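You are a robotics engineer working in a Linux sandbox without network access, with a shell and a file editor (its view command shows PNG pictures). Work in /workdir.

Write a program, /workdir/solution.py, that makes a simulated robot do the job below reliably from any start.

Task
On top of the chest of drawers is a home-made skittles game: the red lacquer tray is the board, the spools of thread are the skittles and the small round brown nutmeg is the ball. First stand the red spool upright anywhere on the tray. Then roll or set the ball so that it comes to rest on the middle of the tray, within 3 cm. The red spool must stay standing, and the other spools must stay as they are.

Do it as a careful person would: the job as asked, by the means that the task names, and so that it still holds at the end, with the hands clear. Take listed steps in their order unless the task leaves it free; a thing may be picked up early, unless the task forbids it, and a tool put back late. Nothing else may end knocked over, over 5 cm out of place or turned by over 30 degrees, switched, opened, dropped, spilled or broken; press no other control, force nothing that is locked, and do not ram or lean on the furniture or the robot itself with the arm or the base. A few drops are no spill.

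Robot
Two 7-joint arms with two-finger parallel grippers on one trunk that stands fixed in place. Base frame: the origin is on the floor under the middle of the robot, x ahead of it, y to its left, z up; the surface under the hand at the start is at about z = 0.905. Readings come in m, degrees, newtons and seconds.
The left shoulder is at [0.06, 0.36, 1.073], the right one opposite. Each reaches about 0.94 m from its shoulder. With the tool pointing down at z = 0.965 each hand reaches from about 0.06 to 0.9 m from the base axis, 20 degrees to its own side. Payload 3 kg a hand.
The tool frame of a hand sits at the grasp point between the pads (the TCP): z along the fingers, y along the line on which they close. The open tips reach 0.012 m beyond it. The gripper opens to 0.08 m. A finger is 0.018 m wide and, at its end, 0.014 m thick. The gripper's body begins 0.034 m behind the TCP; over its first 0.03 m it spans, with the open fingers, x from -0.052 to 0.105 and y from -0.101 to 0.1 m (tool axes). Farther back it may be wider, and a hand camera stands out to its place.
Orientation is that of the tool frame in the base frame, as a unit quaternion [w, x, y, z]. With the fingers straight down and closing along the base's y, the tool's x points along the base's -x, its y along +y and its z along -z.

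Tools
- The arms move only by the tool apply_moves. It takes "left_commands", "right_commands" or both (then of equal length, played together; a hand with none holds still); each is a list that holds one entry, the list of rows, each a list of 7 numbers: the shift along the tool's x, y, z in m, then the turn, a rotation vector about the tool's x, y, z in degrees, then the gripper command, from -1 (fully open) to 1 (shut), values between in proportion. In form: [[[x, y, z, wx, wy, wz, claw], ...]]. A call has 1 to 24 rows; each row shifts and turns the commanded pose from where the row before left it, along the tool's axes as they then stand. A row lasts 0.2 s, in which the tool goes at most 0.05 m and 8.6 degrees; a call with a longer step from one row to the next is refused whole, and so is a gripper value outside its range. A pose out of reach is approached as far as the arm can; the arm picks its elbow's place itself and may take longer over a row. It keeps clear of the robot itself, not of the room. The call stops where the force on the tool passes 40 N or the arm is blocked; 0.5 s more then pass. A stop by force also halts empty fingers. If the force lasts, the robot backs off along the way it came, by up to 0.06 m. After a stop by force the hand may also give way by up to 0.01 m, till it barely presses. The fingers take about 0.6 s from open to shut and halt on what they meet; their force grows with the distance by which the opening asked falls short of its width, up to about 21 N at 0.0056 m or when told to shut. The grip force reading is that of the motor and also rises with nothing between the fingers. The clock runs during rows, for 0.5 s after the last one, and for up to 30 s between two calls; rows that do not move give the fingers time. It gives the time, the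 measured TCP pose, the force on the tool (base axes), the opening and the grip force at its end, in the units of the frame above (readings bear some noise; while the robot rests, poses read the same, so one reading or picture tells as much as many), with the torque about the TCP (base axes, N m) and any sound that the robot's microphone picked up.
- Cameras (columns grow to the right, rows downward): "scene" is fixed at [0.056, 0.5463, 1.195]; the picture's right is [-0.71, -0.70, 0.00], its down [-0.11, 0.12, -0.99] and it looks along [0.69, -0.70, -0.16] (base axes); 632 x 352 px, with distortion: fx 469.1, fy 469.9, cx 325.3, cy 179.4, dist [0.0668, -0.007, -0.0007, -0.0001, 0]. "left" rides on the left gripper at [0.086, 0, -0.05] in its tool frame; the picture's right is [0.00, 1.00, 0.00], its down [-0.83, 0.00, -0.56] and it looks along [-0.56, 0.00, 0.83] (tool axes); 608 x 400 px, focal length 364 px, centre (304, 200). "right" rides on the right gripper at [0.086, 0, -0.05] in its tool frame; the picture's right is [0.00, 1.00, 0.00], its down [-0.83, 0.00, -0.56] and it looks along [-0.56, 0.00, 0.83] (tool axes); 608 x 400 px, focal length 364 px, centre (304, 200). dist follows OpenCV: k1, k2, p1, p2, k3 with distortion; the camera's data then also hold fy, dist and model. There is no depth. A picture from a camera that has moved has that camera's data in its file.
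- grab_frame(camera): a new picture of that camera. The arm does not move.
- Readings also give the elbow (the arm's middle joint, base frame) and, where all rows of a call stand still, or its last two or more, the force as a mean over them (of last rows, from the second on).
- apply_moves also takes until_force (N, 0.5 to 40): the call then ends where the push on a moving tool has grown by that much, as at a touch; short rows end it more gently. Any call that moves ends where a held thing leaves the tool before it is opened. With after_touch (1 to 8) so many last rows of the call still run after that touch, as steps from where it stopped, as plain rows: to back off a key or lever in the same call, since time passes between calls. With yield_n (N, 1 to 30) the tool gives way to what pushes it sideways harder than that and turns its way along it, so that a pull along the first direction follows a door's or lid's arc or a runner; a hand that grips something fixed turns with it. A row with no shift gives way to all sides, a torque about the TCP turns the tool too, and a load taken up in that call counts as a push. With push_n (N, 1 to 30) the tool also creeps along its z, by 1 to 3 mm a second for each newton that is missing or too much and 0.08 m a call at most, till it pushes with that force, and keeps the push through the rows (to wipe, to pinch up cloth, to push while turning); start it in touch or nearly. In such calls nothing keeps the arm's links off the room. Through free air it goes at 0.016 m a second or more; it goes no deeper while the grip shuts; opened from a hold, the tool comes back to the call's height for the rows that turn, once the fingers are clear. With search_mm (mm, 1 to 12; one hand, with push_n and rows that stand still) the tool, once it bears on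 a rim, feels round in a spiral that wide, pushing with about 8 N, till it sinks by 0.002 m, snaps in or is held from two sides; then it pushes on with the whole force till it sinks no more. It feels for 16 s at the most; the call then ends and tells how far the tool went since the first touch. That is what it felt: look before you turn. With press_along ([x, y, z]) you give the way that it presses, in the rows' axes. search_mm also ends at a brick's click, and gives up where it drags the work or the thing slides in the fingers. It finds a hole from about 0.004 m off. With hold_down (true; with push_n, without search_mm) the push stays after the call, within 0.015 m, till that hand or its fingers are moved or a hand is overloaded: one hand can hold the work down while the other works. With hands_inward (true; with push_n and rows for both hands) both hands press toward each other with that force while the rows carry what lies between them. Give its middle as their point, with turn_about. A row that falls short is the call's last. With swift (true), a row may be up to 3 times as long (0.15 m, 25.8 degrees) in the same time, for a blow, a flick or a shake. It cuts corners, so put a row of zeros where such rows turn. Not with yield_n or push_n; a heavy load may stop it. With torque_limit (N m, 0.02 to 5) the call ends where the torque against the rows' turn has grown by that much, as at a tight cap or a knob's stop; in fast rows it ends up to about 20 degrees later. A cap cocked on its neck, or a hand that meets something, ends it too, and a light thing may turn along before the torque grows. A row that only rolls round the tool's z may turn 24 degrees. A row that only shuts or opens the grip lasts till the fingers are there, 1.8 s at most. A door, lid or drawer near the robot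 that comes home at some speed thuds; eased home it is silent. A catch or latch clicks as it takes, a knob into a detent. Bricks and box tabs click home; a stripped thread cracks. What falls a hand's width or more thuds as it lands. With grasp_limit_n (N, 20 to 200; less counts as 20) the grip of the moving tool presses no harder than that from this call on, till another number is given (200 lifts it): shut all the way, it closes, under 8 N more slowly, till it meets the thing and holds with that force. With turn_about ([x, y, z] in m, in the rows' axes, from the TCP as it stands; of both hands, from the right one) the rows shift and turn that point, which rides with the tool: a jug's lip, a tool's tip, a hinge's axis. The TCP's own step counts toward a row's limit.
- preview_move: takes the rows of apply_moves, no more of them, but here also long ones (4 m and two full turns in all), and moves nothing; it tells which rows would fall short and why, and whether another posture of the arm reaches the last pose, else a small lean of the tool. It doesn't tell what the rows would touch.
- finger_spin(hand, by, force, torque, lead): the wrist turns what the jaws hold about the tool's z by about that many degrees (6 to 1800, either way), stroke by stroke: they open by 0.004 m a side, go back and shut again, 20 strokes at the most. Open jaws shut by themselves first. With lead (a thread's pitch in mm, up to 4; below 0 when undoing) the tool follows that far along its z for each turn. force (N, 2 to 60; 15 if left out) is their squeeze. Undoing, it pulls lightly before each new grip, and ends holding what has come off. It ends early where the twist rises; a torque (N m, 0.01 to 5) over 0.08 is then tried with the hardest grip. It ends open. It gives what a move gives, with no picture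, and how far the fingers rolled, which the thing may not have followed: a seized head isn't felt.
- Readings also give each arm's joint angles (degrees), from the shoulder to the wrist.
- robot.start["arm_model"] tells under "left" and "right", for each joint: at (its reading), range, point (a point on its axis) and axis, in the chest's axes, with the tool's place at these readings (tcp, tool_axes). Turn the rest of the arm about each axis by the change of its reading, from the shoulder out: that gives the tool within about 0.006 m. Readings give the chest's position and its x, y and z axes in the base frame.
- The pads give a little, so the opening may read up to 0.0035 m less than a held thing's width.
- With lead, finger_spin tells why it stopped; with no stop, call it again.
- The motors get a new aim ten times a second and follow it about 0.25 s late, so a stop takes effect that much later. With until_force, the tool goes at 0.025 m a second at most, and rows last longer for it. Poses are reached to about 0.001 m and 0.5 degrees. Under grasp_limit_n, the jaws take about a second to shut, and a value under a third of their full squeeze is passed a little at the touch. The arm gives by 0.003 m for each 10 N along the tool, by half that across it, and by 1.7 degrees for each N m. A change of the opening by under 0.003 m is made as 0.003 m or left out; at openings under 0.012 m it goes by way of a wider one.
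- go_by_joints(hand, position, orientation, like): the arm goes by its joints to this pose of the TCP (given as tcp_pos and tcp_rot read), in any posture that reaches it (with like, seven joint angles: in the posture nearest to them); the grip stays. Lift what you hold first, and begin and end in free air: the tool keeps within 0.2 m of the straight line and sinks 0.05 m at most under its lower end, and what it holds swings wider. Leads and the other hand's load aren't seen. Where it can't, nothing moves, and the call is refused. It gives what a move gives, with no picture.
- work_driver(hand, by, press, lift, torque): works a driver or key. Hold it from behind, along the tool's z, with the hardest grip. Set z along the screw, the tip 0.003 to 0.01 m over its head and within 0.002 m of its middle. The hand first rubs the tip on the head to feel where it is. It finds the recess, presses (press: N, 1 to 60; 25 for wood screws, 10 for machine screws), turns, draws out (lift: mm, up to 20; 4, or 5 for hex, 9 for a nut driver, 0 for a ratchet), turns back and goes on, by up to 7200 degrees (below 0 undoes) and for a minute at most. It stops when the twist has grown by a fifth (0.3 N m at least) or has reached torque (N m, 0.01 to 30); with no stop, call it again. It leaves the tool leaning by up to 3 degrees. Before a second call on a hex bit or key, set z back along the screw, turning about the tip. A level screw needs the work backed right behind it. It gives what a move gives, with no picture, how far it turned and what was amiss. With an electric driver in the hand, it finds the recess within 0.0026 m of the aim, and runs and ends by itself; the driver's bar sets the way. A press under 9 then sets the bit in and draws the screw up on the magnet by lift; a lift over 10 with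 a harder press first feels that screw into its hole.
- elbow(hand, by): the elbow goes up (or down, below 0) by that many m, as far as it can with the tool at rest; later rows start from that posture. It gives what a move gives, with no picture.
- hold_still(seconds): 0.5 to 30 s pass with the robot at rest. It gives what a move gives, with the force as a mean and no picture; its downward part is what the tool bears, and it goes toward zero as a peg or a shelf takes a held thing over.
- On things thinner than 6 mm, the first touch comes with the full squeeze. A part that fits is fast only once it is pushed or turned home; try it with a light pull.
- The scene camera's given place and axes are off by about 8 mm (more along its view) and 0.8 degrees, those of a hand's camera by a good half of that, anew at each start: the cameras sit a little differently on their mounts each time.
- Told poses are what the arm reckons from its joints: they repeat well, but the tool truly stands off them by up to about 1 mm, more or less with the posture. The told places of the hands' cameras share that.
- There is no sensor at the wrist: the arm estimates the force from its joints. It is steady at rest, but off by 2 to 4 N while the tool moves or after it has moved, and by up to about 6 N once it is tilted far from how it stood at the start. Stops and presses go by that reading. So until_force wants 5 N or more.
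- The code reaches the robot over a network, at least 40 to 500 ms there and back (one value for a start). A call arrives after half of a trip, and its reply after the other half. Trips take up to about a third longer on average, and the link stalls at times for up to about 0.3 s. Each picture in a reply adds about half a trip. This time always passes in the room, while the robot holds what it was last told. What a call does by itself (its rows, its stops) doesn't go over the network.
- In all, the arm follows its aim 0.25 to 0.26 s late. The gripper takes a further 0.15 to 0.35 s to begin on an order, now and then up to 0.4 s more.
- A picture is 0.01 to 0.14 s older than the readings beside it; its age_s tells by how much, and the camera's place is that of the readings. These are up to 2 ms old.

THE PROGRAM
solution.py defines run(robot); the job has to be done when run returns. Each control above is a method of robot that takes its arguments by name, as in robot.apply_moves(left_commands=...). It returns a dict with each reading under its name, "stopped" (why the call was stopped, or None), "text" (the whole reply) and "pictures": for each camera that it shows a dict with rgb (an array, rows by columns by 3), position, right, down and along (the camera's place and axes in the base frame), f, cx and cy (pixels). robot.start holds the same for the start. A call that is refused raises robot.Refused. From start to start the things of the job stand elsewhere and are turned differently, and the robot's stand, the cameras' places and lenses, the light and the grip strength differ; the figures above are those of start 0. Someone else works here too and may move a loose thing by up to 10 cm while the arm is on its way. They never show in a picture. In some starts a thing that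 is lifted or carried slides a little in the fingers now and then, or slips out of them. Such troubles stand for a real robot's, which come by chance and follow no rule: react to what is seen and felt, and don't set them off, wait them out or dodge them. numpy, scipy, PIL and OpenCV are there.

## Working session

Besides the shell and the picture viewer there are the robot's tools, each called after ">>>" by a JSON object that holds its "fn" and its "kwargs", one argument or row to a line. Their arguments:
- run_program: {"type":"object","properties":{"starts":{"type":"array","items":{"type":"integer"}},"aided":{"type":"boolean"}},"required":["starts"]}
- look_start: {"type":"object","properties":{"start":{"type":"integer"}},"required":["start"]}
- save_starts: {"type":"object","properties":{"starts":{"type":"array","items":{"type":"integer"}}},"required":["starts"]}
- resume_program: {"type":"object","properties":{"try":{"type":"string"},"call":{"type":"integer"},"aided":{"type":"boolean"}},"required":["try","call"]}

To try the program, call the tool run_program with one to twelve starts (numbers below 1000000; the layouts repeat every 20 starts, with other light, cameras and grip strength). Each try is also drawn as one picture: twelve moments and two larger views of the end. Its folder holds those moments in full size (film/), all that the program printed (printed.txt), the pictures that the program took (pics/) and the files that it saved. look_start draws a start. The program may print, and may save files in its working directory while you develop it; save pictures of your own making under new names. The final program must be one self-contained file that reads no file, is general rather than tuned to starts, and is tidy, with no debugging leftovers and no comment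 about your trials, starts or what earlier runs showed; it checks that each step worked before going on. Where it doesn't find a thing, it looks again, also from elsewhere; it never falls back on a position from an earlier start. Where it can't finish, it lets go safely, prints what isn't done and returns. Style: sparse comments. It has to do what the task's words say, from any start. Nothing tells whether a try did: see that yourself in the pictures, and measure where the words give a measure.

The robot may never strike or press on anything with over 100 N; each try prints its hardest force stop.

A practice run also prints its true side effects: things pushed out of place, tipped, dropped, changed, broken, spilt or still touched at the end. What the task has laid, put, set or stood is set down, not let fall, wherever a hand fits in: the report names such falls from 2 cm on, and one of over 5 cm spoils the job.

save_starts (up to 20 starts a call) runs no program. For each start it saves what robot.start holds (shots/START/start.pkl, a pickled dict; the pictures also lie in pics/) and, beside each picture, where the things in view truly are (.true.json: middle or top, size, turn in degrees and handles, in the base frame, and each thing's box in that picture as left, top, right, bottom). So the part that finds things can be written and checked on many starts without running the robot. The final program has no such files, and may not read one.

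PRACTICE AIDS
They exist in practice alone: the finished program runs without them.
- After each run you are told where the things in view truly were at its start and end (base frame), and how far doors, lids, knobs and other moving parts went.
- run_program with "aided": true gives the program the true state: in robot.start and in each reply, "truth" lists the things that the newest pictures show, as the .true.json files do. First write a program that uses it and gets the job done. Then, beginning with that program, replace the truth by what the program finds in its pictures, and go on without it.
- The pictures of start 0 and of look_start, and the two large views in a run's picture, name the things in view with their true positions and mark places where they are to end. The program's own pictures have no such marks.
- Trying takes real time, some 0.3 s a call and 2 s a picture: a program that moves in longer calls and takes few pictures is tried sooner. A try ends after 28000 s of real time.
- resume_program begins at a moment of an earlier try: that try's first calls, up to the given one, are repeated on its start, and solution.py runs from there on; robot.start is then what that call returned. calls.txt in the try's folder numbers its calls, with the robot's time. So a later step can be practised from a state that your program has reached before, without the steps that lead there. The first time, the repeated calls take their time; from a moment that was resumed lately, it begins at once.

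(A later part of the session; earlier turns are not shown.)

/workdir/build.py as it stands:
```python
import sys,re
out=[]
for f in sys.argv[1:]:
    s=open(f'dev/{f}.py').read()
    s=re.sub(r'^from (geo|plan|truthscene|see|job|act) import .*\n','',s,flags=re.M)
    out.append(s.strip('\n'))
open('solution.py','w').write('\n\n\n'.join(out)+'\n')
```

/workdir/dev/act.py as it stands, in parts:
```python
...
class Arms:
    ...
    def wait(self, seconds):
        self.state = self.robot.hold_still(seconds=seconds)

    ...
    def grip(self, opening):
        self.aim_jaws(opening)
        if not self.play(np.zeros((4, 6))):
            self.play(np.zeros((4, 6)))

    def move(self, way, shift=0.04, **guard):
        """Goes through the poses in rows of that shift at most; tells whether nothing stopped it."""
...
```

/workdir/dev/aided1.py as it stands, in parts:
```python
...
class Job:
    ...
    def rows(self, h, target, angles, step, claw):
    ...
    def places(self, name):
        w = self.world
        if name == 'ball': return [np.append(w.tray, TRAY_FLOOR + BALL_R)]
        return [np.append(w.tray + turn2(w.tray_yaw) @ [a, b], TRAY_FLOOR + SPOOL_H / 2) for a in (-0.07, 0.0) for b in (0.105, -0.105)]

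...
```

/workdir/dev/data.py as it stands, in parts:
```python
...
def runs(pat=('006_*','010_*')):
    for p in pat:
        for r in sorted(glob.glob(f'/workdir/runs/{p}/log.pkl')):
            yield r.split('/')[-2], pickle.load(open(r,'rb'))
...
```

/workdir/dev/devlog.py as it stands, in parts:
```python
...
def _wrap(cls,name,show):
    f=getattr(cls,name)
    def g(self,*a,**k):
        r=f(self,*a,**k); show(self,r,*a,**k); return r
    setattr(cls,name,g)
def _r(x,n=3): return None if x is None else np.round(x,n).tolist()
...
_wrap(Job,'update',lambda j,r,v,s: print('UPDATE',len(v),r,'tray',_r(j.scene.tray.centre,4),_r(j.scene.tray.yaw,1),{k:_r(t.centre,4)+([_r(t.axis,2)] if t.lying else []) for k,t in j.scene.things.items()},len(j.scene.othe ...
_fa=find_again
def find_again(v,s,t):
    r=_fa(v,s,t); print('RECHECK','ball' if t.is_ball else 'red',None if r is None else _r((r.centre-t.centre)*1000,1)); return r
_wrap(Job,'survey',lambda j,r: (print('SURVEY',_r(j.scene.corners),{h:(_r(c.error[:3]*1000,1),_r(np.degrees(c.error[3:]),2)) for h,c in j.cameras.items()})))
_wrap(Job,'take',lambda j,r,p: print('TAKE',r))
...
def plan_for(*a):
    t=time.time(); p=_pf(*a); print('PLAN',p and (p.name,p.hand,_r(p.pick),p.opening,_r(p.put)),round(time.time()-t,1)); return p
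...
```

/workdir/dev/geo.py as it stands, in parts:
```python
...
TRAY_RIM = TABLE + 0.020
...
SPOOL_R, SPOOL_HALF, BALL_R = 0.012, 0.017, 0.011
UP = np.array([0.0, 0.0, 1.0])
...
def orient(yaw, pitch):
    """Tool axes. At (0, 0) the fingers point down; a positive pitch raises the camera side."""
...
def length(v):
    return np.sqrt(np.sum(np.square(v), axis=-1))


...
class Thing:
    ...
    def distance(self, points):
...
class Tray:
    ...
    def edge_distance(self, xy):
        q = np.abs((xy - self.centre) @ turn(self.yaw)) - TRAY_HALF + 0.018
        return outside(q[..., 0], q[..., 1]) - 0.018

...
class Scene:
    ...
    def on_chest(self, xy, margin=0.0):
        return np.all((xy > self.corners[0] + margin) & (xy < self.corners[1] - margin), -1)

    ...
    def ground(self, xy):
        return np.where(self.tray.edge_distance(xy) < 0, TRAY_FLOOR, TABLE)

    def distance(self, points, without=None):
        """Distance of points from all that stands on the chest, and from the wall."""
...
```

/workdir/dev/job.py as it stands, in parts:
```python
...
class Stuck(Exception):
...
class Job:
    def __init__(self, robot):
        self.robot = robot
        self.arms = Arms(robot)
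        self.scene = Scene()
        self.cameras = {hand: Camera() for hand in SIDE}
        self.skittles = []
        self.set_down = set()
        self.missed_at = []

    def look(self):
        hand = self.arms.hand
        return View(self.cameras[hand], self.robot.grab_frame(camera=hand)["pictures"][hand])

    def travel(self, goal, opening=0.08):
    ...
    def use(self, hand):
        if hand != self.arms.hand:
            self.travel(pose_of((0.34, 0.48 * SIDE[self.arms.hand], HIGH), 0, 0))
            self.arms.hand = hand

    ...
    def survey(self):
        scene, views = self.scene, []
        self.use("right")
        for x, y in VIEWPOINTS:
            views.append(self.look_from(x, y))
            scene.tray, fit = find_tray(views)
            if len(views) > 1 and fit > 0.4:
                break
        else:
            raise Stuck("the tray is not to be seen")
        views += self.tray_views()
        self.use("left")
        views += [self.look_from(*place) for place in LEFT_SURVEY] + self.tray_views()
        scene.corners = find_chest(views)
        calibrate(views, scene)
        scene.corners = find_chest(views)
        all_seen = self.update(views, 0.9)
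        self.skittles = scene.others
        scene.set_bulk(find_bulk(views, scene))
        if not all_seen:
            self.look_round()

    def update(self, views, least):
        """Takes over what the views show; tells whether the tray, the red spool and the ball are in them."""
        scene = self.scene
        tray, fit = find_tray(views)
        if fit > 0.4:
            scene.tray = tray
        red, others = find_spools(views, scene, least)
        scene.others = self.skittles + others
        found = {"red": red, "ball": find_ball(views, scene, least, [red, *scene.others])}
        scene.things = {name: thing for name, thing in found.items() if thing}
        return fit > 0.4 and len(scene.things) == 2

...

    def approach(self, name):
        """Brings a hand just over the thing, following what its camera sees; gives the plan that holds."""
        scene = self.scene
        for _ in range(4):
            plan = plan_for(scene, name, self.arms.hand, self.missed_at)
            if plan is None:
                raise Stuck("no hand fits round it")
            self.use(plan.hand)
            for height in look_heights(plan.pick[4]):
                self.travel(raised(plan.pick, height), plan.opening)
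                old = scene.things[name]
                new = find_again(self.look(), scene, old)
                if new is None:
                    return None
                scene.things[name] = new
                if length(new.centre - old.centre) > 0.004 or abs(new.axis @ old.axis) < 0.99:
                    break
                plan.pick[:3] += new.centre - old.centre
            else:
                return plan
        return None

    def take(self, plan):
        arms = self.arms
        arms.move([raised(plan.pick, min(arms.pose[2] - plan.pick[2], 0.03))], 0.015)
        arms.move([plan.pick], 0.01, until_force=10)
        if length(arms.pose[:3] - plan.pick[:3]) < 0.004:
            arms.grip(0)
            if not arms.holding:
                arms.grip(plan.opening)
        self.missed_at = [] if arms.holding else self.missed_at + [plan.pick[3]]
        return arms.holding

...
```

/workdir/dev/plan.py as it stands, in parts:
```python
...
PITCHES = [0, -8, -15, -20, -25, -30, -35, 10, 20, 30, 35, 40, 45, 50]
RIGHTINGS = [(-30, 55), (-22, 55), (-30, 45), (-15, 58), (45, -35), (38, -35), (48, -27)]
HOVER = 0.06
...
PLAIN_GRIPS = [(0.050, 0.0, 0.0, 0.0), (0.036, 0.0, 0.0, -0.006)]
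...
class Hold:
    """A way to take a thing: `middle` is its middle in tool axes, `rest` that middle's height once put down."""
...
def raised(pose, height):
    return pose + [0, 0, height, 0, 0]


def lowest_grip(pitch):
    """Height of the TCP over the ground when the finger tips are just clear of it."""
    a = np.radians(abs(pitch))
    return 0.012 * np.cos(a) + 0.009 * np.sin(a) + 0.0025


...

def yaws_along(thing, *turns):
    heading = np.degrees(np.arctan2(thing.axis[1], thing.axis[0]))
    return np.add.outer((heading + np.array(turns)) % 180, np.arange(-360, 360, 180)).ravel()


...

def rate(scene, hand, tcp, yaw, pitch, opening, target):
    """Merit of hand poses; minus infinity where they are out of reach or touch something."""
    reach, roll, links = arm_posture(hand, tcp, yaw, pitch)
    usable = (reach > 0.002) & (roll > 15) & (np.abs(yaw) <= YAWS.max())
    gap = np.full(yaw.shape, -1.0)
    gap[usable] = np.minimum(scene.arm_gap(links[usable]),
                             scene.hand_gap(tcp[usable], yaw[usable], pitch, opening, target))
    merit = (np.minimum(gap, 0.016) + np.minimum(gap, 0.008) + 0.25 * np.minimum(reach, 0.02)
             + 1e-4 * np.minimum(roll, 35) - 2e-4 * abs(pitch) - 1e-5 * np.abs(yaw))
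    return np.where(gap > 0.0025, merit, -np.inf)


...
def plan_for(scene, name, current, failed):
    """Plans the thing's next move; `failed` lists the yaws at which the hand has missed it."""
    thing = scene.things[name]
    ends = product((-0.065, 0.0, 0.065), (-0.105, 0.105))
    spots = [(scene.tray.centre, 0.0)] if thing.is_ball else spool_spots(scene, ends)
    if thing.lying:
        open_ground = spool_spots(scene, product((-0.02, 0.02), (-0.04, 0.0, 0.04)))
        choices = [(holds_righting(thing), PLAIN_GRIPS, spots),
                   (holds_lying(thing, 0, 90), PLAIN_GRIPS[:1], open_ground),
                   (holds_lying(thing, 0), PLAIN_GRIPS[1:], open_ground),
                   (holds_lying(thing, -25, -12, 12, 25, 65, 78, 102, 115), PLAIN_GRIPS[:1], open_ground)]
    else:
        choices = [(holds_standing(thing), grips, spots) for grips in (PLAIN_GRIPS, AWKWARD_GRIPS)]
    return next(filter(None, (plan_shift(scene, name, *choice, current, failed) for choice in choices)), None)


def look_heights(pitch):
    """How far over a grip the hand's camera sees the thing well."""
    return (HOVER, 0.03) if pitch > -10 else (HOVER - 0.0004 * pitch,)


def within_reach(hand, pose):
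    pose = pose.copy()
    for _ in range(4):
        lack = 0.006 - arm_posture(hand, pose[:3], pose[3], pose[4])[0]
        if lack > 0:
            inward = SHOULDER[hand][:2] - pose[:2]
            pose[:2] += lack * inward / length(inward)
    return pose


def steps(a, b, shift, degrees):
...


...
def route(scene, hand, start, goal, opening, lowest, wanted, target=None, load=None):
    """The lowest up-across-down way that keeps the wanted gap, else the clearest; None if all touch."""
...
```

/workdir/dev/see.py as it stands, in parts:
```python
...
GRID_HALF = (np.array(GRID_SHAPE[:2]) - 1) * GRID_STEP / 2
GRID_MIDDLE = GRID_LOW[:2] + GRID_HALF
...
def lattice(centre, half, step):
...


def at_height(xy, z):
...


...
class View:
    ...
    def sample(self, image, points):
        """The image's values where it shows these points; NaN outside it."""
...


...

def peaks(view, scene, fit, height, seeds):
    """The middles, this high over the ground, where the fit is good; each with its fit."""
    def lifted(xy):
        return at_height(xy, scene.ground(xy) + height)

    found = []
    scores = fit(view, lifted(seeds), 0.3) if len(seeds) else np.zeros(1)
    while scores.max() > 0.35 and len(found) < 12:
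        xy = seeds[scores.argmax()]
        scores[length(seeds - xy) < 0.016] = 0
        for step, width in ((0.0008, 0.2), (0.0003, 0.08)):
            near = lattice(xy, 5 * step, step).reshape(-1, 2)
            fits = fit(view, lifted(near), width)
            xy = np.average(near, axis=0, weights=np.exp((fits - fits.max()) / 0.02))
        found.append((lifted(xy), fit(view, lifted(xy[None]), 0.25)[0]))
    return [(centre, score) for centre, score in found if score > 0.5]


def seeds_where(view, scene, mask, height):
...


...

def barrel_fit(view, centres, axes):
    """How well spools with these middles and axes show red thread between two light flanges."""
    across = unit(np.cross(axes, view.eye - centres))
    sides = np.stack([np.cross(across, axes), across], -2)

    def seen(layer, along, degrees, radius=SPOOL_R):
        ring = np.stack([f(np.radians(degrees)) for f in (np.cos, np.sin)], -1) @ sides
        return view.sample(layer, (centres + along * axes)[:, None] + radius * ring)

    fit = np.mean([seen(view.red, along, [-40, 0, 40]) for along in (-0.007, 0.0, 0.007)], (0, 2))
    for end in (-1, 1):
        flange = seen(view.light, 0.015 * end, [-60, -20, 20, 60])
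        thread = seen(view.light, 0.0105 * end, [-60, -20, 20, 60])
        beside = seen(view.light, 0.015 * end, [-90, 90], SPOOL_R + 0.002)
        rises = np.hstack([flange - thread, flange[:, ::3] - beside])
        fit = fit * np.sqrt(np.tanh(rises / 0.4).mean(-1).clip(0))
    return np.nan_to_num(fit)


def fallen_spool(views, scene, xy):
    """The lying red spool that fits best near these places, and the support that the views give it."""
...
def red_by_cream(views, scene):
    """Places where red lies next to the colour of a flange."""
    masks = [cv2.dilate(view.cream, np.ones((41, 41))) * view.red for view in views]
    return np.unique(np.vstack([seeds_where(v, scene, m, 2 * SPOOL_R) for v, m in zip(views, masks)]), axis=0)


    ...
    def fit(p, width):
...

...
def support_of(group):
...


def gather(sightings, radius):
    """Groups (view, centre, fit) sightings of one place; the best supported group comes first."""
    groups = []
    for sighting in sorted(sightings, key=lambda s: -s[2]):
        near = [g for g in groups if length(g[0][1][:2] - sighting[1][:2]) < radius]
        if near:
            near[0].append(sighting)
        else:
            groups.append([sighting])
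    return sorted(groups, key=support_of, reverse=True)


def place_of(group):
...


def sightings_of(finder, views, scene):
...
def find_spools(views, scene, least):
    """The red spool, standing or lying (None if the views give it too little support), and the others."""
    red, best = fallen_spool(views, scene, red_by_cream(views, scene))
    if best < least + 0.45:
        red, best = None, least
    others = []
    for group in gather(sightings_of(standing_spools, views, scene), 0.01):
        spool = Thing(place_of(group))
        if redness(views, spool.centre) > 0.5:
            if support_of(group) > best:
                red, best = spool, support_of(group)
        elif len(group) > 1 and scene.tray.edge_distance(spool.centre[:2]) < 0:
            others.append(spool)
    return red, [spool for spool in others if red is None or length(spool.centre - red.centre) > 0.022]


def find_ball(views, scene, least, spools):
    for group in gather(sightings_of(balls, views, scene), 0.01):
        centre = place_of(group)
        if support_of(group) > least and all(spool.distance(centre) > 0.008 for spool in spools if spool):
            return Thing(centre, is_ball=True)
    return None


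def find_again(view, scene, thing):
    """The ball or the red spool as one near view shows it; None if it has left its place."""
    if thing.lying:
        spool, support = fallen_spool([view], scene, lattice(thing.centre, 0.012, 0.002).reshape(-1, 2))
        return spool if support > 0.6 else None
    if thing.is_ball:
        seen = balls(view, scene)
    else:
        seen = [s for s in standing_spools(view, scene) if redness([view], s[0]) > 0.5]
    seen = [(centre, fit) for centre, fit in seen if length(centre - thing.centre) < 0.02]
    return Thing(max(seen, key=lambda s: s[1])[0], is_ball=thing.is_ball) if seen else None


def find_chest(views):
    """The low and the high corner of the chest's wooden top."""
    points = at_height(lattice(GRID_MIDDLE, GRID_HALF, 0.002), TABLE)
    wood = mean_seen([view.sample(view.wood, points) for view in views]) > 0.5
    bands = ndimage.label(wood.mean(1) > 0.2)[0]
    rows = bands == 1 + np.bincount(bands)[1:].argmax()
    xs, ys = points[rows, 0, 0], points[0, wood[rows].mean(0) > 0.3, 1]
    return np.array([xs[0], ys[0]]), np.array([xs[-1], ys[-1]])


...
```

View /workdir/pics/t.png

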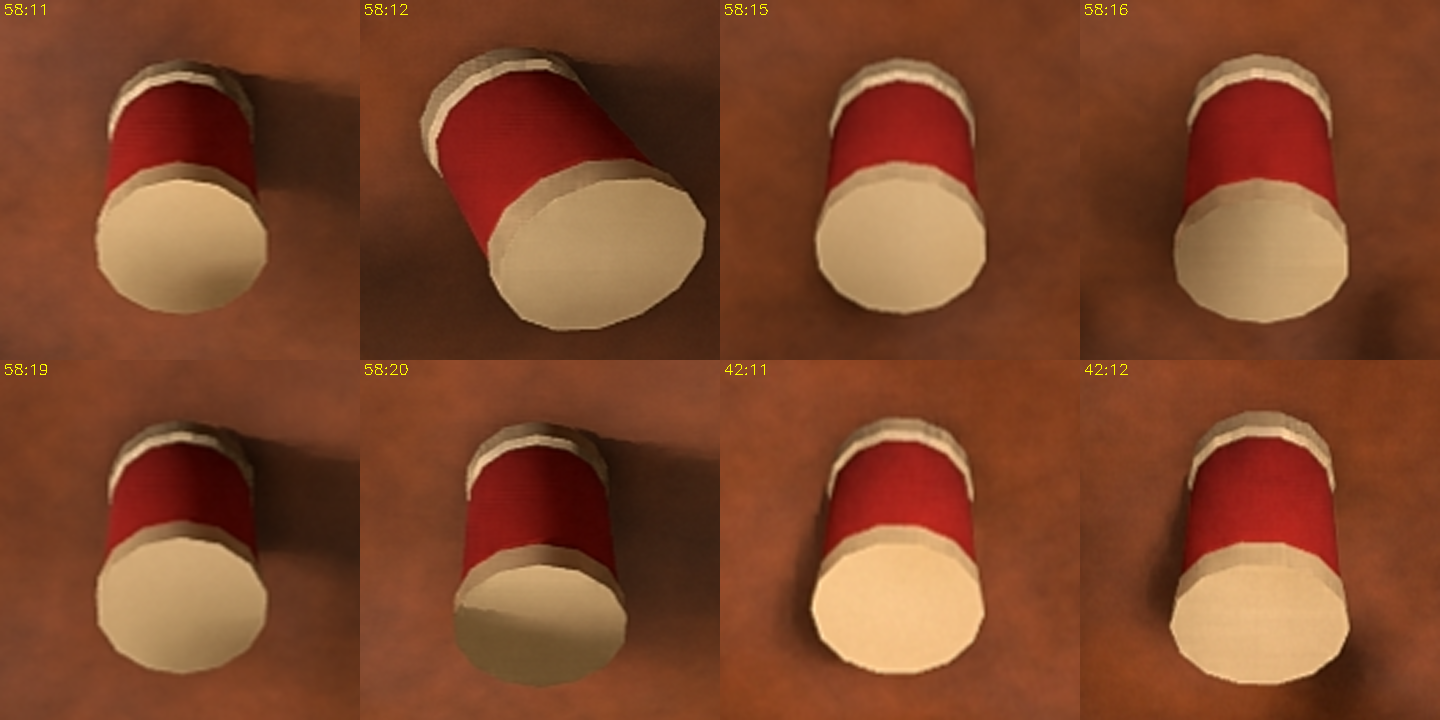

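```bash
cd /workdir/dev && python3 - <<'E'
s=open('see.py').read()
a=s.index('def peaks('); b=s.index('def barrel_fit')
s=s[:a]+'''def peaks(view, fit, seeds):
    """The middles near these seeds, and level with them, where the fit is good; each with its fit."""
    found = []
    scores = fit(view, seeds, 0.3) if len(seeds) else np.zeros(1)
    while scores.max() > 0.35 and len(found) < 12:
        centre = seeds[scores.argmax()]
        scores[length((seeds - centre) * [1, 1, 2]) < 0.016] = 0
        for step, width in ((0.0008, 0.2), (0.0003, 0.08)):
            near = at_height(lattice(centre, 5 * step, step).reshape(-1, 2), centre[2])
            fits = fit(view, near, width)
            centre = np.average(near, axis=0, weights=np.exp((fits - fits.max()) / 0.02))
        found.append((centre, fit(view, centre[None], 0.25)[0]))
    return [(centre, score) for centre, score in found if score > 0.5]


def resting_places(scene, rim=False):
    """Points on the chest's top and the tray's floor, and if asked on the tray's rim."""
    xy = lattice(GRID_MIDDLE, GRID_HALF, 0.002).reshape(-1, 2)
    edge = scene.tray.edge_distance(xy)
    level = at_height(xy, scene.ground(xy))[scene.on_chest(xy) | (edge < 0)]
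    return np.vstack([level, at_height(xy[rim & (np.abs(edge + 0.003) < 0.007)], TRAY_RIM)])


def standing_spools(view, scene):
    seeds = resting_places(scene) + SPOOL_HALF * UP
    return peaks(view, top_fit, seeds[view.sample(view.cream, seeds + SPOOL_HALF * UP) > 0.5])


def balls(view, scene):
    seeds = resting_places(scene, rim=True) + BALL_R * UP
    return peaks(view, ball_fit, seeds[view.sample(view.brown, seeds) > 0.5])


'''+s[b:]
s=s.replace('''    masks = [cv2.dilate(view.cream, np.ones((41, 41))) * view.red for view in views]
    return np.unique(np.vstack([seeds_where(v, scene, m, 2 * SPOOL_R) for v, m in zip(views, masks)]), axis=0)
''','''    places = resting_places(scene) + 2 * SPOOL_R * UP
    seen = [view.sample(cv2.dilate(view.cream, np.ones((41, 41))) * view.red, places) for view in views]
    best = np.nan_to_num(seen).max(0)
    return places[best >= min(0.5, best.max()), :2]
''')
s=s.replace('''        near = [g for g in groups if length(g[0][1][:2] - sighting[1][:2]) < radius]''','''        near = [g for g in groups if length((g[0][1] - sighting[1]) * [1, 1, 1.5]) < radius]''')
a=s.index('def find_ball('); b=s.index('def find_chest')
s=s[:a]+'''def find_ball(views, scene, least, spools):
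    def agreement(group):
        return sum(fit ** 2 * np.exp(-(length(centre - place_of(group)) / 0.005) ** 2) for _, centre, fit in group)

    groups = [group for group in gather(sightings_of(balls, views, scene), 0.01) if support_of(group) > least
              and all(spool.distance(place_of(group)) > 0.008 for spool in spools if spool)]
    return Thing(place_of(max(groups, key=agreement)), is_ball=True) if groups else None


def still_there(view, scene, thing):
    if thing.lying:
        spool, support = fallen_spool([view], scene, lattice(thing.centre, 0.012, 0.002).reshape(-1, 2))
        seen = [spool.centre] if support > 0.6 and abs(spool.axis @ thing.axis) > 0.97 else []
    else:
        seen = [centre for centre, _ in (balls if thing.is_ball else standing_spools)(view, scene)]
    return any(length(centre - thing.centre) < 0.006 for centre in seen)


'''+s[b:]
open('see.py','w').write(s)

s=open('plan.py').read()
a=s.index('def yaws_along'); b=s.index('def rate(')
s=s[:a]+'''def yaws_from(axis, turns):
    heading = np.degrees(np.arctan2(axis[1], axis[0]))
    return np.add.outer((heading + np.array(turns)) % 360, [-360, 0]).ravel()


def holds_righting(top):
    """Takes a lying spool near the end that `top` points to, and turns that end up."""
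    for pitch, put_pitch in RIGHTINGS:
        swing = np.radians(put_pitch - pitch)
        middle = np.array([0.011 * np.sign(swing), 0.0, SPOOL_R - lowest_grip(pitch)]) @ orient(0, pitch)
        rest = SPOOL_HALF * abs(np.sin(swing)) + SPOOL_R * np.cos(swing)
        yield Hold(yaws_from(-np.sign(swing) * top, [0]), pitch, put_pitch, middle, rest)


def holds_lying(axis, turns):
    for pitch, end in product(PITCHES, (1, -1)):
        middle = (SPOOL_R - lowest_grip(pitch)) * UP @ orient(0, pitch)
        yield Hold(yaws_from(end * axis, turns), pitch, pitch, middle, SPOOL_R)


'''+s[b:]
a=s.index('        choices = [(holds_righting'); b=s.index('    else:\n        choices')
s=s[:a]+'''        choices = [(holds_righting(thing.axis), PLAIN_GRIPS, spots),
                   (holds_righting(-thing.axis), PLAIN_GRIPS, spots),
                   (holds_lying(thing.axis, [0, 90]), PLAIN_GRIPS[:1], open_ground),
                   (holds_lying(thing.axis, [0]), PLAIN_GRIPS[1:], open_ground),
                   (holds_lying(thing.axis, [-25, -12, 12, 25, 65, 78, 102, 115]), PLAIN_GRIPS[:1], open_ground)]
'''+s[b:]
a=s.index('def look_heights'); b=s.index('def within_reach')
s=s[:a]+'''def look_height(pitch):
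    """How far over a grip the hand's camera sees the thing well."""
    return 0.03 if pitch > -10 else HOVER - 0.0004 * pitch


'''+s[b:]
open('plan.py','w').write(s)

s=open('job.py').read()
a=s.index('    def approach('); b=s.index('    def take(')
s=s[:a]+'''    def approach(self, name):
        """Brings a hand just over the thing; gives the plan for it, or None if it has left its place."""
        thing = self.scene.things[name]
        plan = plan_for(self.scene, name, self.arms.hand, self.missed_at)
        if plan is None:
            raise Stuck("no hand fits round it")
        self.use(plan.hand)
        self.travel(raised(plan.pick, look_height(plan.pick[4])), plan.opening)
        seen_there_again = length(thing.centre - self.doubted) < 0.004
        if seen_there_again or still_there(self.look(), self.scene, thing):
            return plan
        self.doubted = thing.centre
        return None

'''+s[b:]
s=s.replace("        self.missed_at = []\n","        self.missed_at = []\n        self.doubted = np.zeros(3)\n        self.last_red = None\n")
s=s.replace('''        scene.others = self.skittles + others
''','''        if red and red.lying and self.last_red:
            # A spool falls top first, away from where it stood.
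            top = self.last_red.axis if self.last_red.lying else red.centre - self.last_red.centre
            red.axis = red.axis * np.copysign(1, red.axis @ top)
        self.last_red = red or self.last_red
        scene.others = self.skittles + others
''')
open('job.py','w').write(s)
d=open('devlog.py').read()
a=d.index('_fa=find_again'); b=d.index("_wrap(Job,'survey'")
d=d[:a]+'''_fa=still_there
def still_there(v,s,t):
    r=_fa(v,s,t); print('RECHECK','ball' if t.is_ball else 'red',r or None); return r
'''+d[b:]
open('devlog.py','w').write(d)
E
cat > t_rim.py <<'E'
from t_hull import *
for name,L in runs(sys.argv[1:]):
    cams,V,sc=survey(L); print(name)
    sets=[V]; cur=[]
    for l in L[len(V):]+[dict(tag='')]:
        if l['tag']=='look_round': cur.append(View(cams[l['cam']],l['pic']))
        elif cur: sets.append(cur[:2]); cur=[]
    for vs in sets[:6]:
        red,oth=find_spools(vs,sc,0.9); b=find_ball(vs,sc,0.9,[red]+oth)
        print('  ',red and (red.centre*1000),len(oth),b and b.centre*1000,[(round(float(support_of(g)),2),len(g),round(g[0][1][2]*1000)) for g in gather(sightings_of(balls,vs,sc),0.01)[:3]])
E
(python3 t_rim.py '013_start4*' > /tmp/a.txt & python3 t_rim.py '011_*' '013_start58' > /tmp/b.txt; wait; cat /tmp/a.txt /tmp/b.txt)
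```

```text
013_start42
   [607.3 108.2 922. ] 3 [562.3  73.4 916. ] [(8.78, 11, 916), (1.63, 2, 936)]
   [638.1  10.  922. ] 3 [562.5  73.4 916. ] [(1.5, 2, 916)]
   [561.  -41.7 922. ] 3 [562.5  73.7 916. ] [(1.58, 2, 916)]
   [522.6  -3.9 927. ] 3 [562.3  73.5 916. ] [(1.57, 2, 916)]
   [522.6  -4.  927. ] 3 [564.   48.7 936. ] [(1.65, 2, 936), (0.8, 1, 916), (0.75, 1, 921)]
   [522.5  -3.9 927. ] 3 [564.1  48.6 936. ] [(1.57, 2, 936), (0.74, 1, 921), (0.71, 1, 916)]
013_start47
   [645.7 153.  922. ] 3 [485.6 185.2 916. ] [(5.51, 7, 916), (1.11, 3, 921)]
   [705.1 182.6 922. ] 3 [486.  185.6 916. ] [(1.65, 2, 916)]
   [713.3 188.9 917. ] 3 [485.8 185.6 916. ] [(1.57, 2, 916)]
   [635.8  44.2 927. ] 3 [486.  185.7 916. ] [(1.66, 2, 916)]
   [635.3  44.  927. ] 3 [485.4 183.9 916. ] [(1.67, 2, 916)]
   [635.4  44.2 927. ] 3 [580.8 -53.8 921. ] [(1.96, 2, 921)]
011_start40
   [567.7  78.9 922. ] 3 [686.6  90.6 916. ] [(6.63, 9, 916)]
   [595.5 -35.5 927. ] 1 [687.2  91.3 916. ] [(1.42, 2, 916)]
   [595.2 -35.5 927. ] 1 [682.4  87.6 916. ] [(1.43, 2, 916)]
   [595.3 -35.6 927. ] 1 [ 659.1 -140.   921. ] [(1.96, 2, 921)]
011_start46
   [544.7 109.2 922. ] 3 [698.3 168.2 916. ] [(5.94, 8, 916), (0.47, 1, 921), (0.4, 1, 921)]
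   [622.5  15.1 927. ] 2 [698.4 168.1 916. ] [(1.64, 2, 916)]
   [622.8  15.4 927. ] 2 [688.5 -88.6 921. ] [(1.0, 1, 921)]
013_start58
   [532.   99.2 922. ] 3 [442.8  91.3 916. ] [(3.53, 5, 916)]
   [552.1 154.3 922. ] 1 [443.4  91.1 916. ] [(1.61, 2, 916)]
   [628.8 134.5 922. ] 1 [443.5  91.1 916. ] [(1.67, 2, 916)]
   [641.5 -35.5 927. ] 1 [443.9  91.3 916. ] [(1.65, 2, 916)]
   [641.5 -35.4 927. ] 1 [ 637.3 -139.7  921. ] [(1.97, 2, 921)]
```

```bash
cd /workdir/dev && python3 - <<'E'
s=open('see.py').read()
s=s.replace("    if best < least + 0.45:\n","    if best < 1.2:\n")
open('see.py','w').write(s)
s=open('job.py').read()
s=s.replace("self.update(views, 0.9)","self.update(views, 1.05)")
open('job.py','w').write(s)
E
cat > exp4.py <<'E'
_todo={'red','ball'}; _carry=Job.carry
def _c(j,plan,goal):
    if plan.name not in _todo: return _carry(j,plan,goal)
    _todo.discard(plan.name); a=j.arms; rng=np.random.default_rng(int(plan.pick[0]*1e6))
    way=route(j.scene,a.hand,a.pose,raised(goal,0.015),0.024,plan.pick[2]+0.028,0.008,plan.name,plan.load)
    a.move(way[:1],0.012); P=[a.pose]
    for g in way[1:-1]: P+=list(steps(P[-1],g,0.02,7))
    P=P[1:]; e=np.array([j.scene.tray.edge_distance(p[:2]) for p in P])
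    k=int(np.argmin(abs(e-rng.uniform(-0.01,0.03)))) if rng.random()<0.6 else rng.integers(len(P))
    tcp,axes=a.frame; rows=[]
    for i,p in enumerate(P[:k+3][:24]):
        aim=orient(*p[3:]); rows.append([*map(float,np.append(axes.T@(p[:3]-tcp),Rotation.from_matrix(axes.T@aim).as_rotvec(degrees=True))),1.0 if i<k-1 else 0.3]); tcp,axes=p[:3],aim
    a.state=j.robot.apply_moves(**{a.hand+'_commands':[rows]}); a.yaw[a.hand]=p[3]; a.wait(0.5); a.grip(0)
    print('DROPPED',plan.name,_r(P[k]),round(float(e[k]),3),a.holding); return False
Job.carry=_c
E
cd .. && python3 build.py geo see plan act job devlog exp4 && python3 -c "import solution"
cat > ev.sh <<'E'
#!/bin/bash
grep -E '^(PLAN|TAKE F|CARRY F|PUT|DROPPED|UPDATE|RECHECK .* None|Not done)' runs/$1/dbg.txt | sed -E 's/tray \[[^]]*\] [-0-9.]+ //; s/[][(),'"'"']//g' | cut -c1-150
E
chmod +x ev.sh
```

```text
(no output)
```

>>> {"fn": "run_program", "kwargs": {
  "starts": [60,61,62,63,64,65]
}}

```text
start 60: the program ran to its end; ended at 175 s after 105 calls; force stops 0; side effects: nutmeg tipped; picture: runs/014_start60/film.png
truly, at the start (base frame, m): spool of thread middle [0.568, 0.079, 0.922], turned -120.0 degrees; tray top [0.661, -0.14, 0.91], turned 90.0 degrees; nutmeg middle [0.687, 0.091, 0.916], turned 73.0 degrees; hand vacuum power button middle [0.658, 0.3, 1.057], slid to -0.0 (shut 0.0, open 0.002); hand vacuum middle [0.578, 0.3, 0.98], turned 0.0 degrees; lacquer serving tray middle [0.661, -0.14, 0.915], turned 90.0 degrees; spool of thread middle [0.741, -0.21, 0.927], turned 0.0 degrees; spool of thread middle [0.741, -0.15, 0.927], turned 0.0 degrees; spool of thread middle [0.741, -0.09, 0.927], turned 0.0 degrees; lucky gourd ornament middle [0.72, 0.47,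 0.95], turned -90.0 degrees; chest origami drawer middle [0.531, 0.322, 0.779], slid to 0.0 (shut 0.0, open 0.302); chest towel drawer middle [0.531, -0.122, 0.779], slid to -0.0 (shut 0.0, open 0.302); pendulum clock door middle [0.691, -0.641, 1.28], turned to 0.0 degrees (shut 0.0, open 100.0)
truly, at the end (base frame, m): spool of thread middle [0.593, -0.231, 0.927], turned 65.0 degrees; tray top [0.661, -0.14, 0.91], turned 90.0 degrees; nutmeg middle [0.662, -0.141, 0.92], turned 1.0 degrees; lacquer serving tray middle [0.661, -0.14, 0.915], turned 90.0 degrees; spool of thread middle [0.741, -0.09, 0.927], turned 0.0 degrees; spool of thread middle [0.741, -0.15, 0.927], turned 0.0 degrees; spool of thread middle [0.741, -0.21, 0.927], turned 0.0 degrees; hand vacuum power button middle [0.658, 0.3, 1.057], slid to -0.0 (shut 0.0, open 0.002); hand vacuum middle [0.578, 0.3, 0.98], turned 0.0 degrees
truly, parts that move: hand vacuum power button slides from 0 (shut) to 2 (open) mm: -0 at the start, -0 to -0 on the way, -0 at the end; chest origami drawer slides from 0 (shut) to 302 (open) mm: 0 at the start, 0 to 0 on the way, 0 at the end; chest towel drawer slides from 0 (shut) to 302 (open) mm: -0 at the start, -0 to -0 on the way, -0 at the end; pendulum clock door turns from 0 (shut) to 100 (open) degrees: 0 at the start, 0 to 0 on the way, 0 at the end; chest sock drawer slides from 0 (shut) to 302 (open) mm: -0 at the start, -0 to -0 on the way, -0 at the end; chest shirt drawer slides from 0 (shut) to 302 (open) mm: 0 at the start, 0 to 0 on the way, 0 at the end
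RECHECK red None

start 61: the program ran to its end; ended at 159 s after 87 calls; force stops 0; side effects: spool tipped; picture: runs/014_start61/film.png
truly, at the start (base frame, m): spool of thread middle [0.565, 0.03, 0.922], turned -74.0 degrees; tray top [0.58, -0.241, 0.91], turned 90.0 degrees; nutmeg middle [0.609, 0.077, 0.916], turned -125.0 degrees; hand vacuum power button middle [0.658, 0.25, 1.057], slid to -0.0 (shut 0.0, open 0.002); hand vacuum middle [0.578, 0.25, 0.98], turned 0.0 degrees; lacquer serving tray middle [0.58, -0.241, 0.915], turned 90.0 degrees; spool of thread middle [0.66, -0.311, 0.927], turned 0.0 degrees; spool of thread middle [0.66, -0.251, 0.927], turned 0.0 degrees; lucky gourd ornament middle [0.72, 0.42, 0.95], turned -90.0 degrees; spool of thread middle [0.66, -0.191, 0.927], turned 0.0 degrees; pendulum clock door middle [0.691, -0.691, 1.28], turned to 0.0 degrees (shut 0.0, open 100.0); chest origami drawer middle [0.531, 0.272, 0.779], slid to 0.0 (shut 0.0, open 0.302)
truly, at the end (base frame, m): spool of thread middle [0.501, -0.128, 0.927], turned -46.0 degrees; tray top [0.58, -0.241, 0.91], turned 90.0 degrees; nutmeg middle [0.581, -0.24, 0.921], turned -164.0 degrees; spool of thread middle [0.66, -0.191, 0.927], turned 0.0 degrees; lacquer serving tray middle [0.58, -0.241, 0.915], turned 90.0 degrees; spool of thread middle [0.66, -0.251, 0.927], turned 0.0 degrees; hand vacuum power button middle [0.658, 0.25, 1.057], slid to -0.0 (shut 0.0, open 0.002); spool of thread middle [0.66, -0.311, 0.927], turned 0.0 degrees; hand vacuum middle [0.578, 0.25, 0.98], turned 0.0 degrees
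truly, parts that move: hand vacuum power button slides from 0 (shut) to 2 (open) mm: -0 at the start, -0 to -0 on the way, -0 at the end; pendulum clock door turns from 0 (shut) to 100 (open) degrees: 0 at the start, 0 to 0 on the way, 0 at the end; chest origami drawer slides from 0 (shut) to 302 (open) mm: 0 at the start, 0 to 0 on the way, 0 at the end; chest towel drawer slides from 0 (shut) to 302 (open) mm: -0 at the start, -0 to -0 on the way, -0 at the end; chest shirt drawer slides from 0 (shut) to 302 (open) mm: 0 at the start, 0 to 0 on the way, 0 at the end
RECHECK ball None

start 62: the program ran to its end; ended at 151 s after 80 calls; force stops 0; side effects: none; picture: runs/014_start62/film.png
truly, at the start (base frame, m): spool of thread middle [0.608, 0.109, 0.922], turned -44.0 degrees; tray top [0.58, -0.115, 0.91], turned 90.0 degrees; nutmeg middle [0.563, 0.074, 0.916], turned 94.0 degrees; hand vacuum power button middle [0.658, 0.25, 1.057], slid to -0.0 (shut 0.0, open 0.002); hand vacuum middle [0.578, 0.25, 0.98], turned 0.0 degrees; spool of thread middle [0.66, -0.185, 0.927], turned 0.0 degrees; spool of thread middle [0.66, -0.125, 0.927], turned 0.0 degrees; lucky gourd ornament middle [0.72, 0.42, 0.95], turned -90.0 degrees; lacquer serving tray middle [0.58, -0.115, 0.915], turned 90.0 degrees; spool of thread middle [0.66, -0.065, 0.927], turned 0.0 degrees; chest origami drawer middle [0.531, 0.272, 0.779], slid to 0.0 (shut 0.0, open 0.302); chest towel drawer middle [0.531, -0.172, 0.779], slid to -0.0 (shut 0.0, open 0.302)
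truly, at the end (base frame, m): spool of thread middle [0.646, 0.002, 0.927], turned -102.0 degrees; tray top [0.58, -0.115, 0.91], turned 90.0 degrees; nutmeg middle [0.578, -0.114, 0.921], turned 173.0 degrees; spool of thread middle [0.66, -0.065, 0.927], turned 0.0 degrees; lacquer serving tray middle [0.58, -0.115, 0.915], turned 90.0 degrees; spool of thread middle [0.66, -0.125, 0.927], turned 0.0 degrees; spool of thread middle [0.66, -0.185, 0.927], turned 0.0 degrees; hand vacuum power button middle [0.658, 0.25, 1.057], slid to -0.0 (shut 0.0, open 0.002); pendulum clock door middle [0.691, -0.691, 1.28], turned to 0.0 degrees (shut 0.0, open 100.0); hand vacuum middle [0.578, 0.25, 0.98], turned 0.0 degrees
truly, parts that move: hand vacuum power button slides from 0 (shut) to 2 (open) mm: -0 at the start, -0 to -0 on the way, -0 at the end; chest origami drawer slides from 0 (shut) to 302 (open) mm: 0 at the start, 0 to 0 on the way, 0 at the end; chest towel drawer slides from 0 (shut) to 302 (open) mm: -0 at the start, -0 to -0 on the way, -0 at the end; pendulum clock door turns from 0 (shut) to 100 (open) degrees: 0 at the start, 0 to 0 on the way, 0 at the end; chest shirt drawer slides from 0 (shut) to 302 (open) mm: 0 at the start, 0 to 0 on the way, 0 at the end

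start 63: the program ran to its end; ended at 202 s after 112 calls; force stops 0; side effects: nutmeg tipped; picture: runs/014_start63/film.png
truly, at the start (base frame, m): spool of thread middle [0.494, 0.065, 0.922], turned -162.0 degrees; tray top [0.622, -0.14, 0.91], turned 90.0 degrees; nutmeg middle [0.64, 0.127, 0.916], turned -167.0 degrees; hand vacuum power button middle [0.658, 0.3, 1.057], slid to -0.0 (shut 0.0, open 0.002); spool of thread middle [0.702, -0.21, 0.927], turned 0.0 degrees; lacquer serving tray middle [0.622, -0.14, 0.915], turned 90.0 degrees; hand vacuum middle [0.578, 0.3, 0.98], turned 0.0 degrees; spool of thread middle [0.702, -0.15, 0.927], turned 0.0 degrees; spool of thread middle [0.702, -0.09, 0.927], turned 0.0 degrees; chest towel drawer middle [0.531, -0.122, 0.779], slid to -0.0 (shut 0.0, open 0.302); pendulum clock door middle [0.691, -0.641, 1.28], turned to 0.0 degrees (shut 0.0, open 100.0); lucky gourd ornament middle [0.72, 0.47, 0.95], turned -90.0 degrees; chest origami drawer middle [0.531, 0.322, 0.779], slid to 0.0 (shut 0.0, open 0.302)
truly, at the end (base frame, m): spool of thread middle [0.557, -0.034, 0.927], turned -155.0 degrees; tray top [0.622, -0.14, 0.91], turned 90.0 degrees; nutmeg middle [0.621, -0.139, 0.92], turned 110.0 degrees; lacquer serving tray middle [0.622, -0.14, 0.915], turned 90.0 degrees; spool of thread middle [0.702, -0.09, 0.927], turned 0.0 degrees; spool of thread middle [0.702, -0.15, 0.927], turned 0.0 degrees; spool of thread middle [0.702, -0.21, 0.927], turned 0.0 degrees; hand vacuum power button middle [0.658, 0.3, 1.057], slid to -0.0 (shut 0.0, open 0.002); hand vacuum middle [0.578, 0.3, 0.98], turned 0.0 degrees
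truly, parts that move: hand vacuum power button slides from 0 (shut) to 2 (open) mm: -0 at the start, -0 to -0 on the way, -0 at the end; chest towel drawer slides from 0 (shut) to 302 (open) mm: -0 at the start, -0 to -0 on the way, -0 at the end; pendulum clock door turns from 0 (shut) to 100 (open) degrees: 0 at the start, 0 to 0 on the way, 0 at the end; chest origami drawer slides from 0 (shut) to 302 (open) mm: 0 at the start, 0 to 0 on the way, 0 at the end; chest shirt drawer slides from 0 (shut) to 302 (open) mm: 0 at the start, 0 to 0 on the way, 0 at the end; chest sock drawer slides from 0 (shut) to 302 (open) mm: -0 at the start, -0 to -0 on the way, -0 at the end
RECHECK red None

start 64: the program ran to its end; ended at 137 s after 86 calls; force stops 0; side effects: none; picture: runs/014_start64/film.png
truly, at the start (base frame, m): spool of thread middle [0.487, 0.073, 0.922], turned -37.0 degrees; tray top [0.53, -0.146, 0.91], turned 90.0 degrees; nutmeg middle [0.428, 0.061, 0.916], turned 53.0 degrees; hand vacuum power button middle [0.608, 0.25, 1.057], slid to -0.0 (shut 0.0, open 0.002); hand vacuum middle [0.528, 0.25, 0.98], turned 0.0 degrees; spool of thread middle [0.61, -0.216, 0.927], turned 0.0 degrees; lucky gourd ornament middle [0.67, 0.42, 0.95], turned -90.0 degrees; spool of thread middle [0.61, -0.156, 0.927], turned 0.0 degrees; lacquer serving tray middle [0.53, -0.146, 0.915], turned 90.0 degrees; spool of thread middle [0.61, -0.096, 0.927], turned 0.0 degrees; chest towel drawer middle [0.481, -0.172, 0.779], slid to -0.0 (shut 0.0, open 0.302); chest origami drawer middle [0.481, 0.272, 0.779], slid to 0.0 (shut 0.0, open 0.302)
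truly, at the end (base frame, m): spool of thread middle [0.593, -0.041, 0.927], turned -44.0 degrees; tray top [0.53, -0.146, 0.91], turned 90.0 degrees; nutmeg middle [0.529, -0.147, 0.921], turned 62.0 degrees; spool of thread middle [0.61, -0.096, 0.927], turned 0.0 degrees; spool of thread middle [0.61, -0.156, 0.927], turned 0.0 degrees; lacquer serving tray middle [0.53, -0.146, 0.915], turned 90.0 degrees; spool of thread middle [0.61, -0.216, 0.927], turned 0.0 degrees; pendulum clock door middle [0.641, -0.691, 1.28], turned to 0.0 degrees (shut 0.0, open 100.0); hand vacuum power button middle [0.608, 0.25, 1.057], slid to -0.0 (shut 0.0, open 0.002); hand vacuum middle [0.528, 0.25, 0.98], turned 0.0 degrees
truly, parts that move: hand vacuum power button slides from 0 (shut) to 2 (open) mm: -0 at the start, -0 to -0 on the way, -0 at the end; chest towel drawer slides from 0 (shut) to 302 (open) mm: -0 at the start, -0 to -0 on the way, -0 at the end; chest origami drawer slides from 0 (shut) to 302 (open) mm: 0 at the start, 0 to 0 on the way, 0 at the end; chest sock drawer slides from 0 (shut) to 302 (open) mm: -0 at the start, -0 to -0 on the way, -0 at the end; chest shirt drawer slides from 0 (shut) to 302 (open) mm: 0 at the start, 0 to 0 on the way, 0 at the end; pendulum clock door turns from 0 (shut) to 100 (open) degrees: 0 at the start, 0 to 0 on the way, 0 at the end
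RECHECK red None

start 65: the program ran to its end; ended at 171 s after 91 calls; force stops 0; side effects: nutmeg tipped; picture: runs/014_start65/film.png
truly, at the start (base frame, m): spool of thread middle [0.565, 0.099, 0.922], turned -159.0 degrees; tray top [0.703, -0.14, 0.91], turned 90.0 degrees; nutmeg middle [0.662, 0.126, 0.916], turned 132.0 degrees; hand vacuum power button middle [0.708, 0.3, 1.057], slid to -0.0 (shut 0.0, open 0.002); lacquer serving tray middle [0.703, -0.14, 0.915], turned 90.0 degrees; spool of thread middle [0.783, -0.21, 0.927], turned 0.0 degrees; hand vacuum middle [0.628, 0.3, 0.98], turned 0.0 degrees; spool of thread middle [0.783, -0.15, 0.927], turned 0.0 degrees; spool of thread middle [0.783, -0.09, 0.927], turned 0.0 degrees; chest towel drawer middle [0.581, -0.122, 0.779], slid to -0.0 (shut 0.0, open 0.302); lucky gourd ornament middle [0.77, 0.47, 0.95], turned -90.0 degrees; chest origami drawer middle [0.581, 0.322, 0.779], slid to 0.0 (shut 0.0, open 0.302)
truly, at the end (base frame, m): spool of thread middle [0.634, -0.034, 0.927], turned -110.0 degrees; tray top [0.703, -0.14, 0.91], turned 90.0 degrees; nutmeg middle [0.703, -0.14, 0.92], turned -180.0 degrees; hand vacuum power button middle [0.708, 0.3, 1.057], slid to -0.0 (shut 0.0, open 0.002); hand vacuum middle [0.628, 0.3, 0.98], turned 0.0 degrees; lacquer serving tray middle [0.703, -0.14, 0.915], turned 90.0 degrees; spool of thread middle [0.783, -0.09, 0.927], turned 0.0 degrees
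truly, parts that move: hand vacuum power button slides from 0 (shut) to 2 (open) mm: -0 at the start, -0 to -0 on the way, -0 at the end; chest towel drawer slides from 0 (shut) to 302 (open) mm: -0 at the start, -0 to -0 on the way, -0 at the end; chest origami drawer slides from 0 (shut) to 302 (open) mm: 0 at the start, 0 to 0 on the way, 0 at the end; chest shirt drawer slides from 0 (shut) to 302 (open) mm: 0 at the start, 0 to 0 on the way, 0 at the end; chest sock drawer slides from 0 (shut) to 302 (open) mm: -0 at the start, -0 to -0 on the way, -0 at the end
RECHECK red None
```

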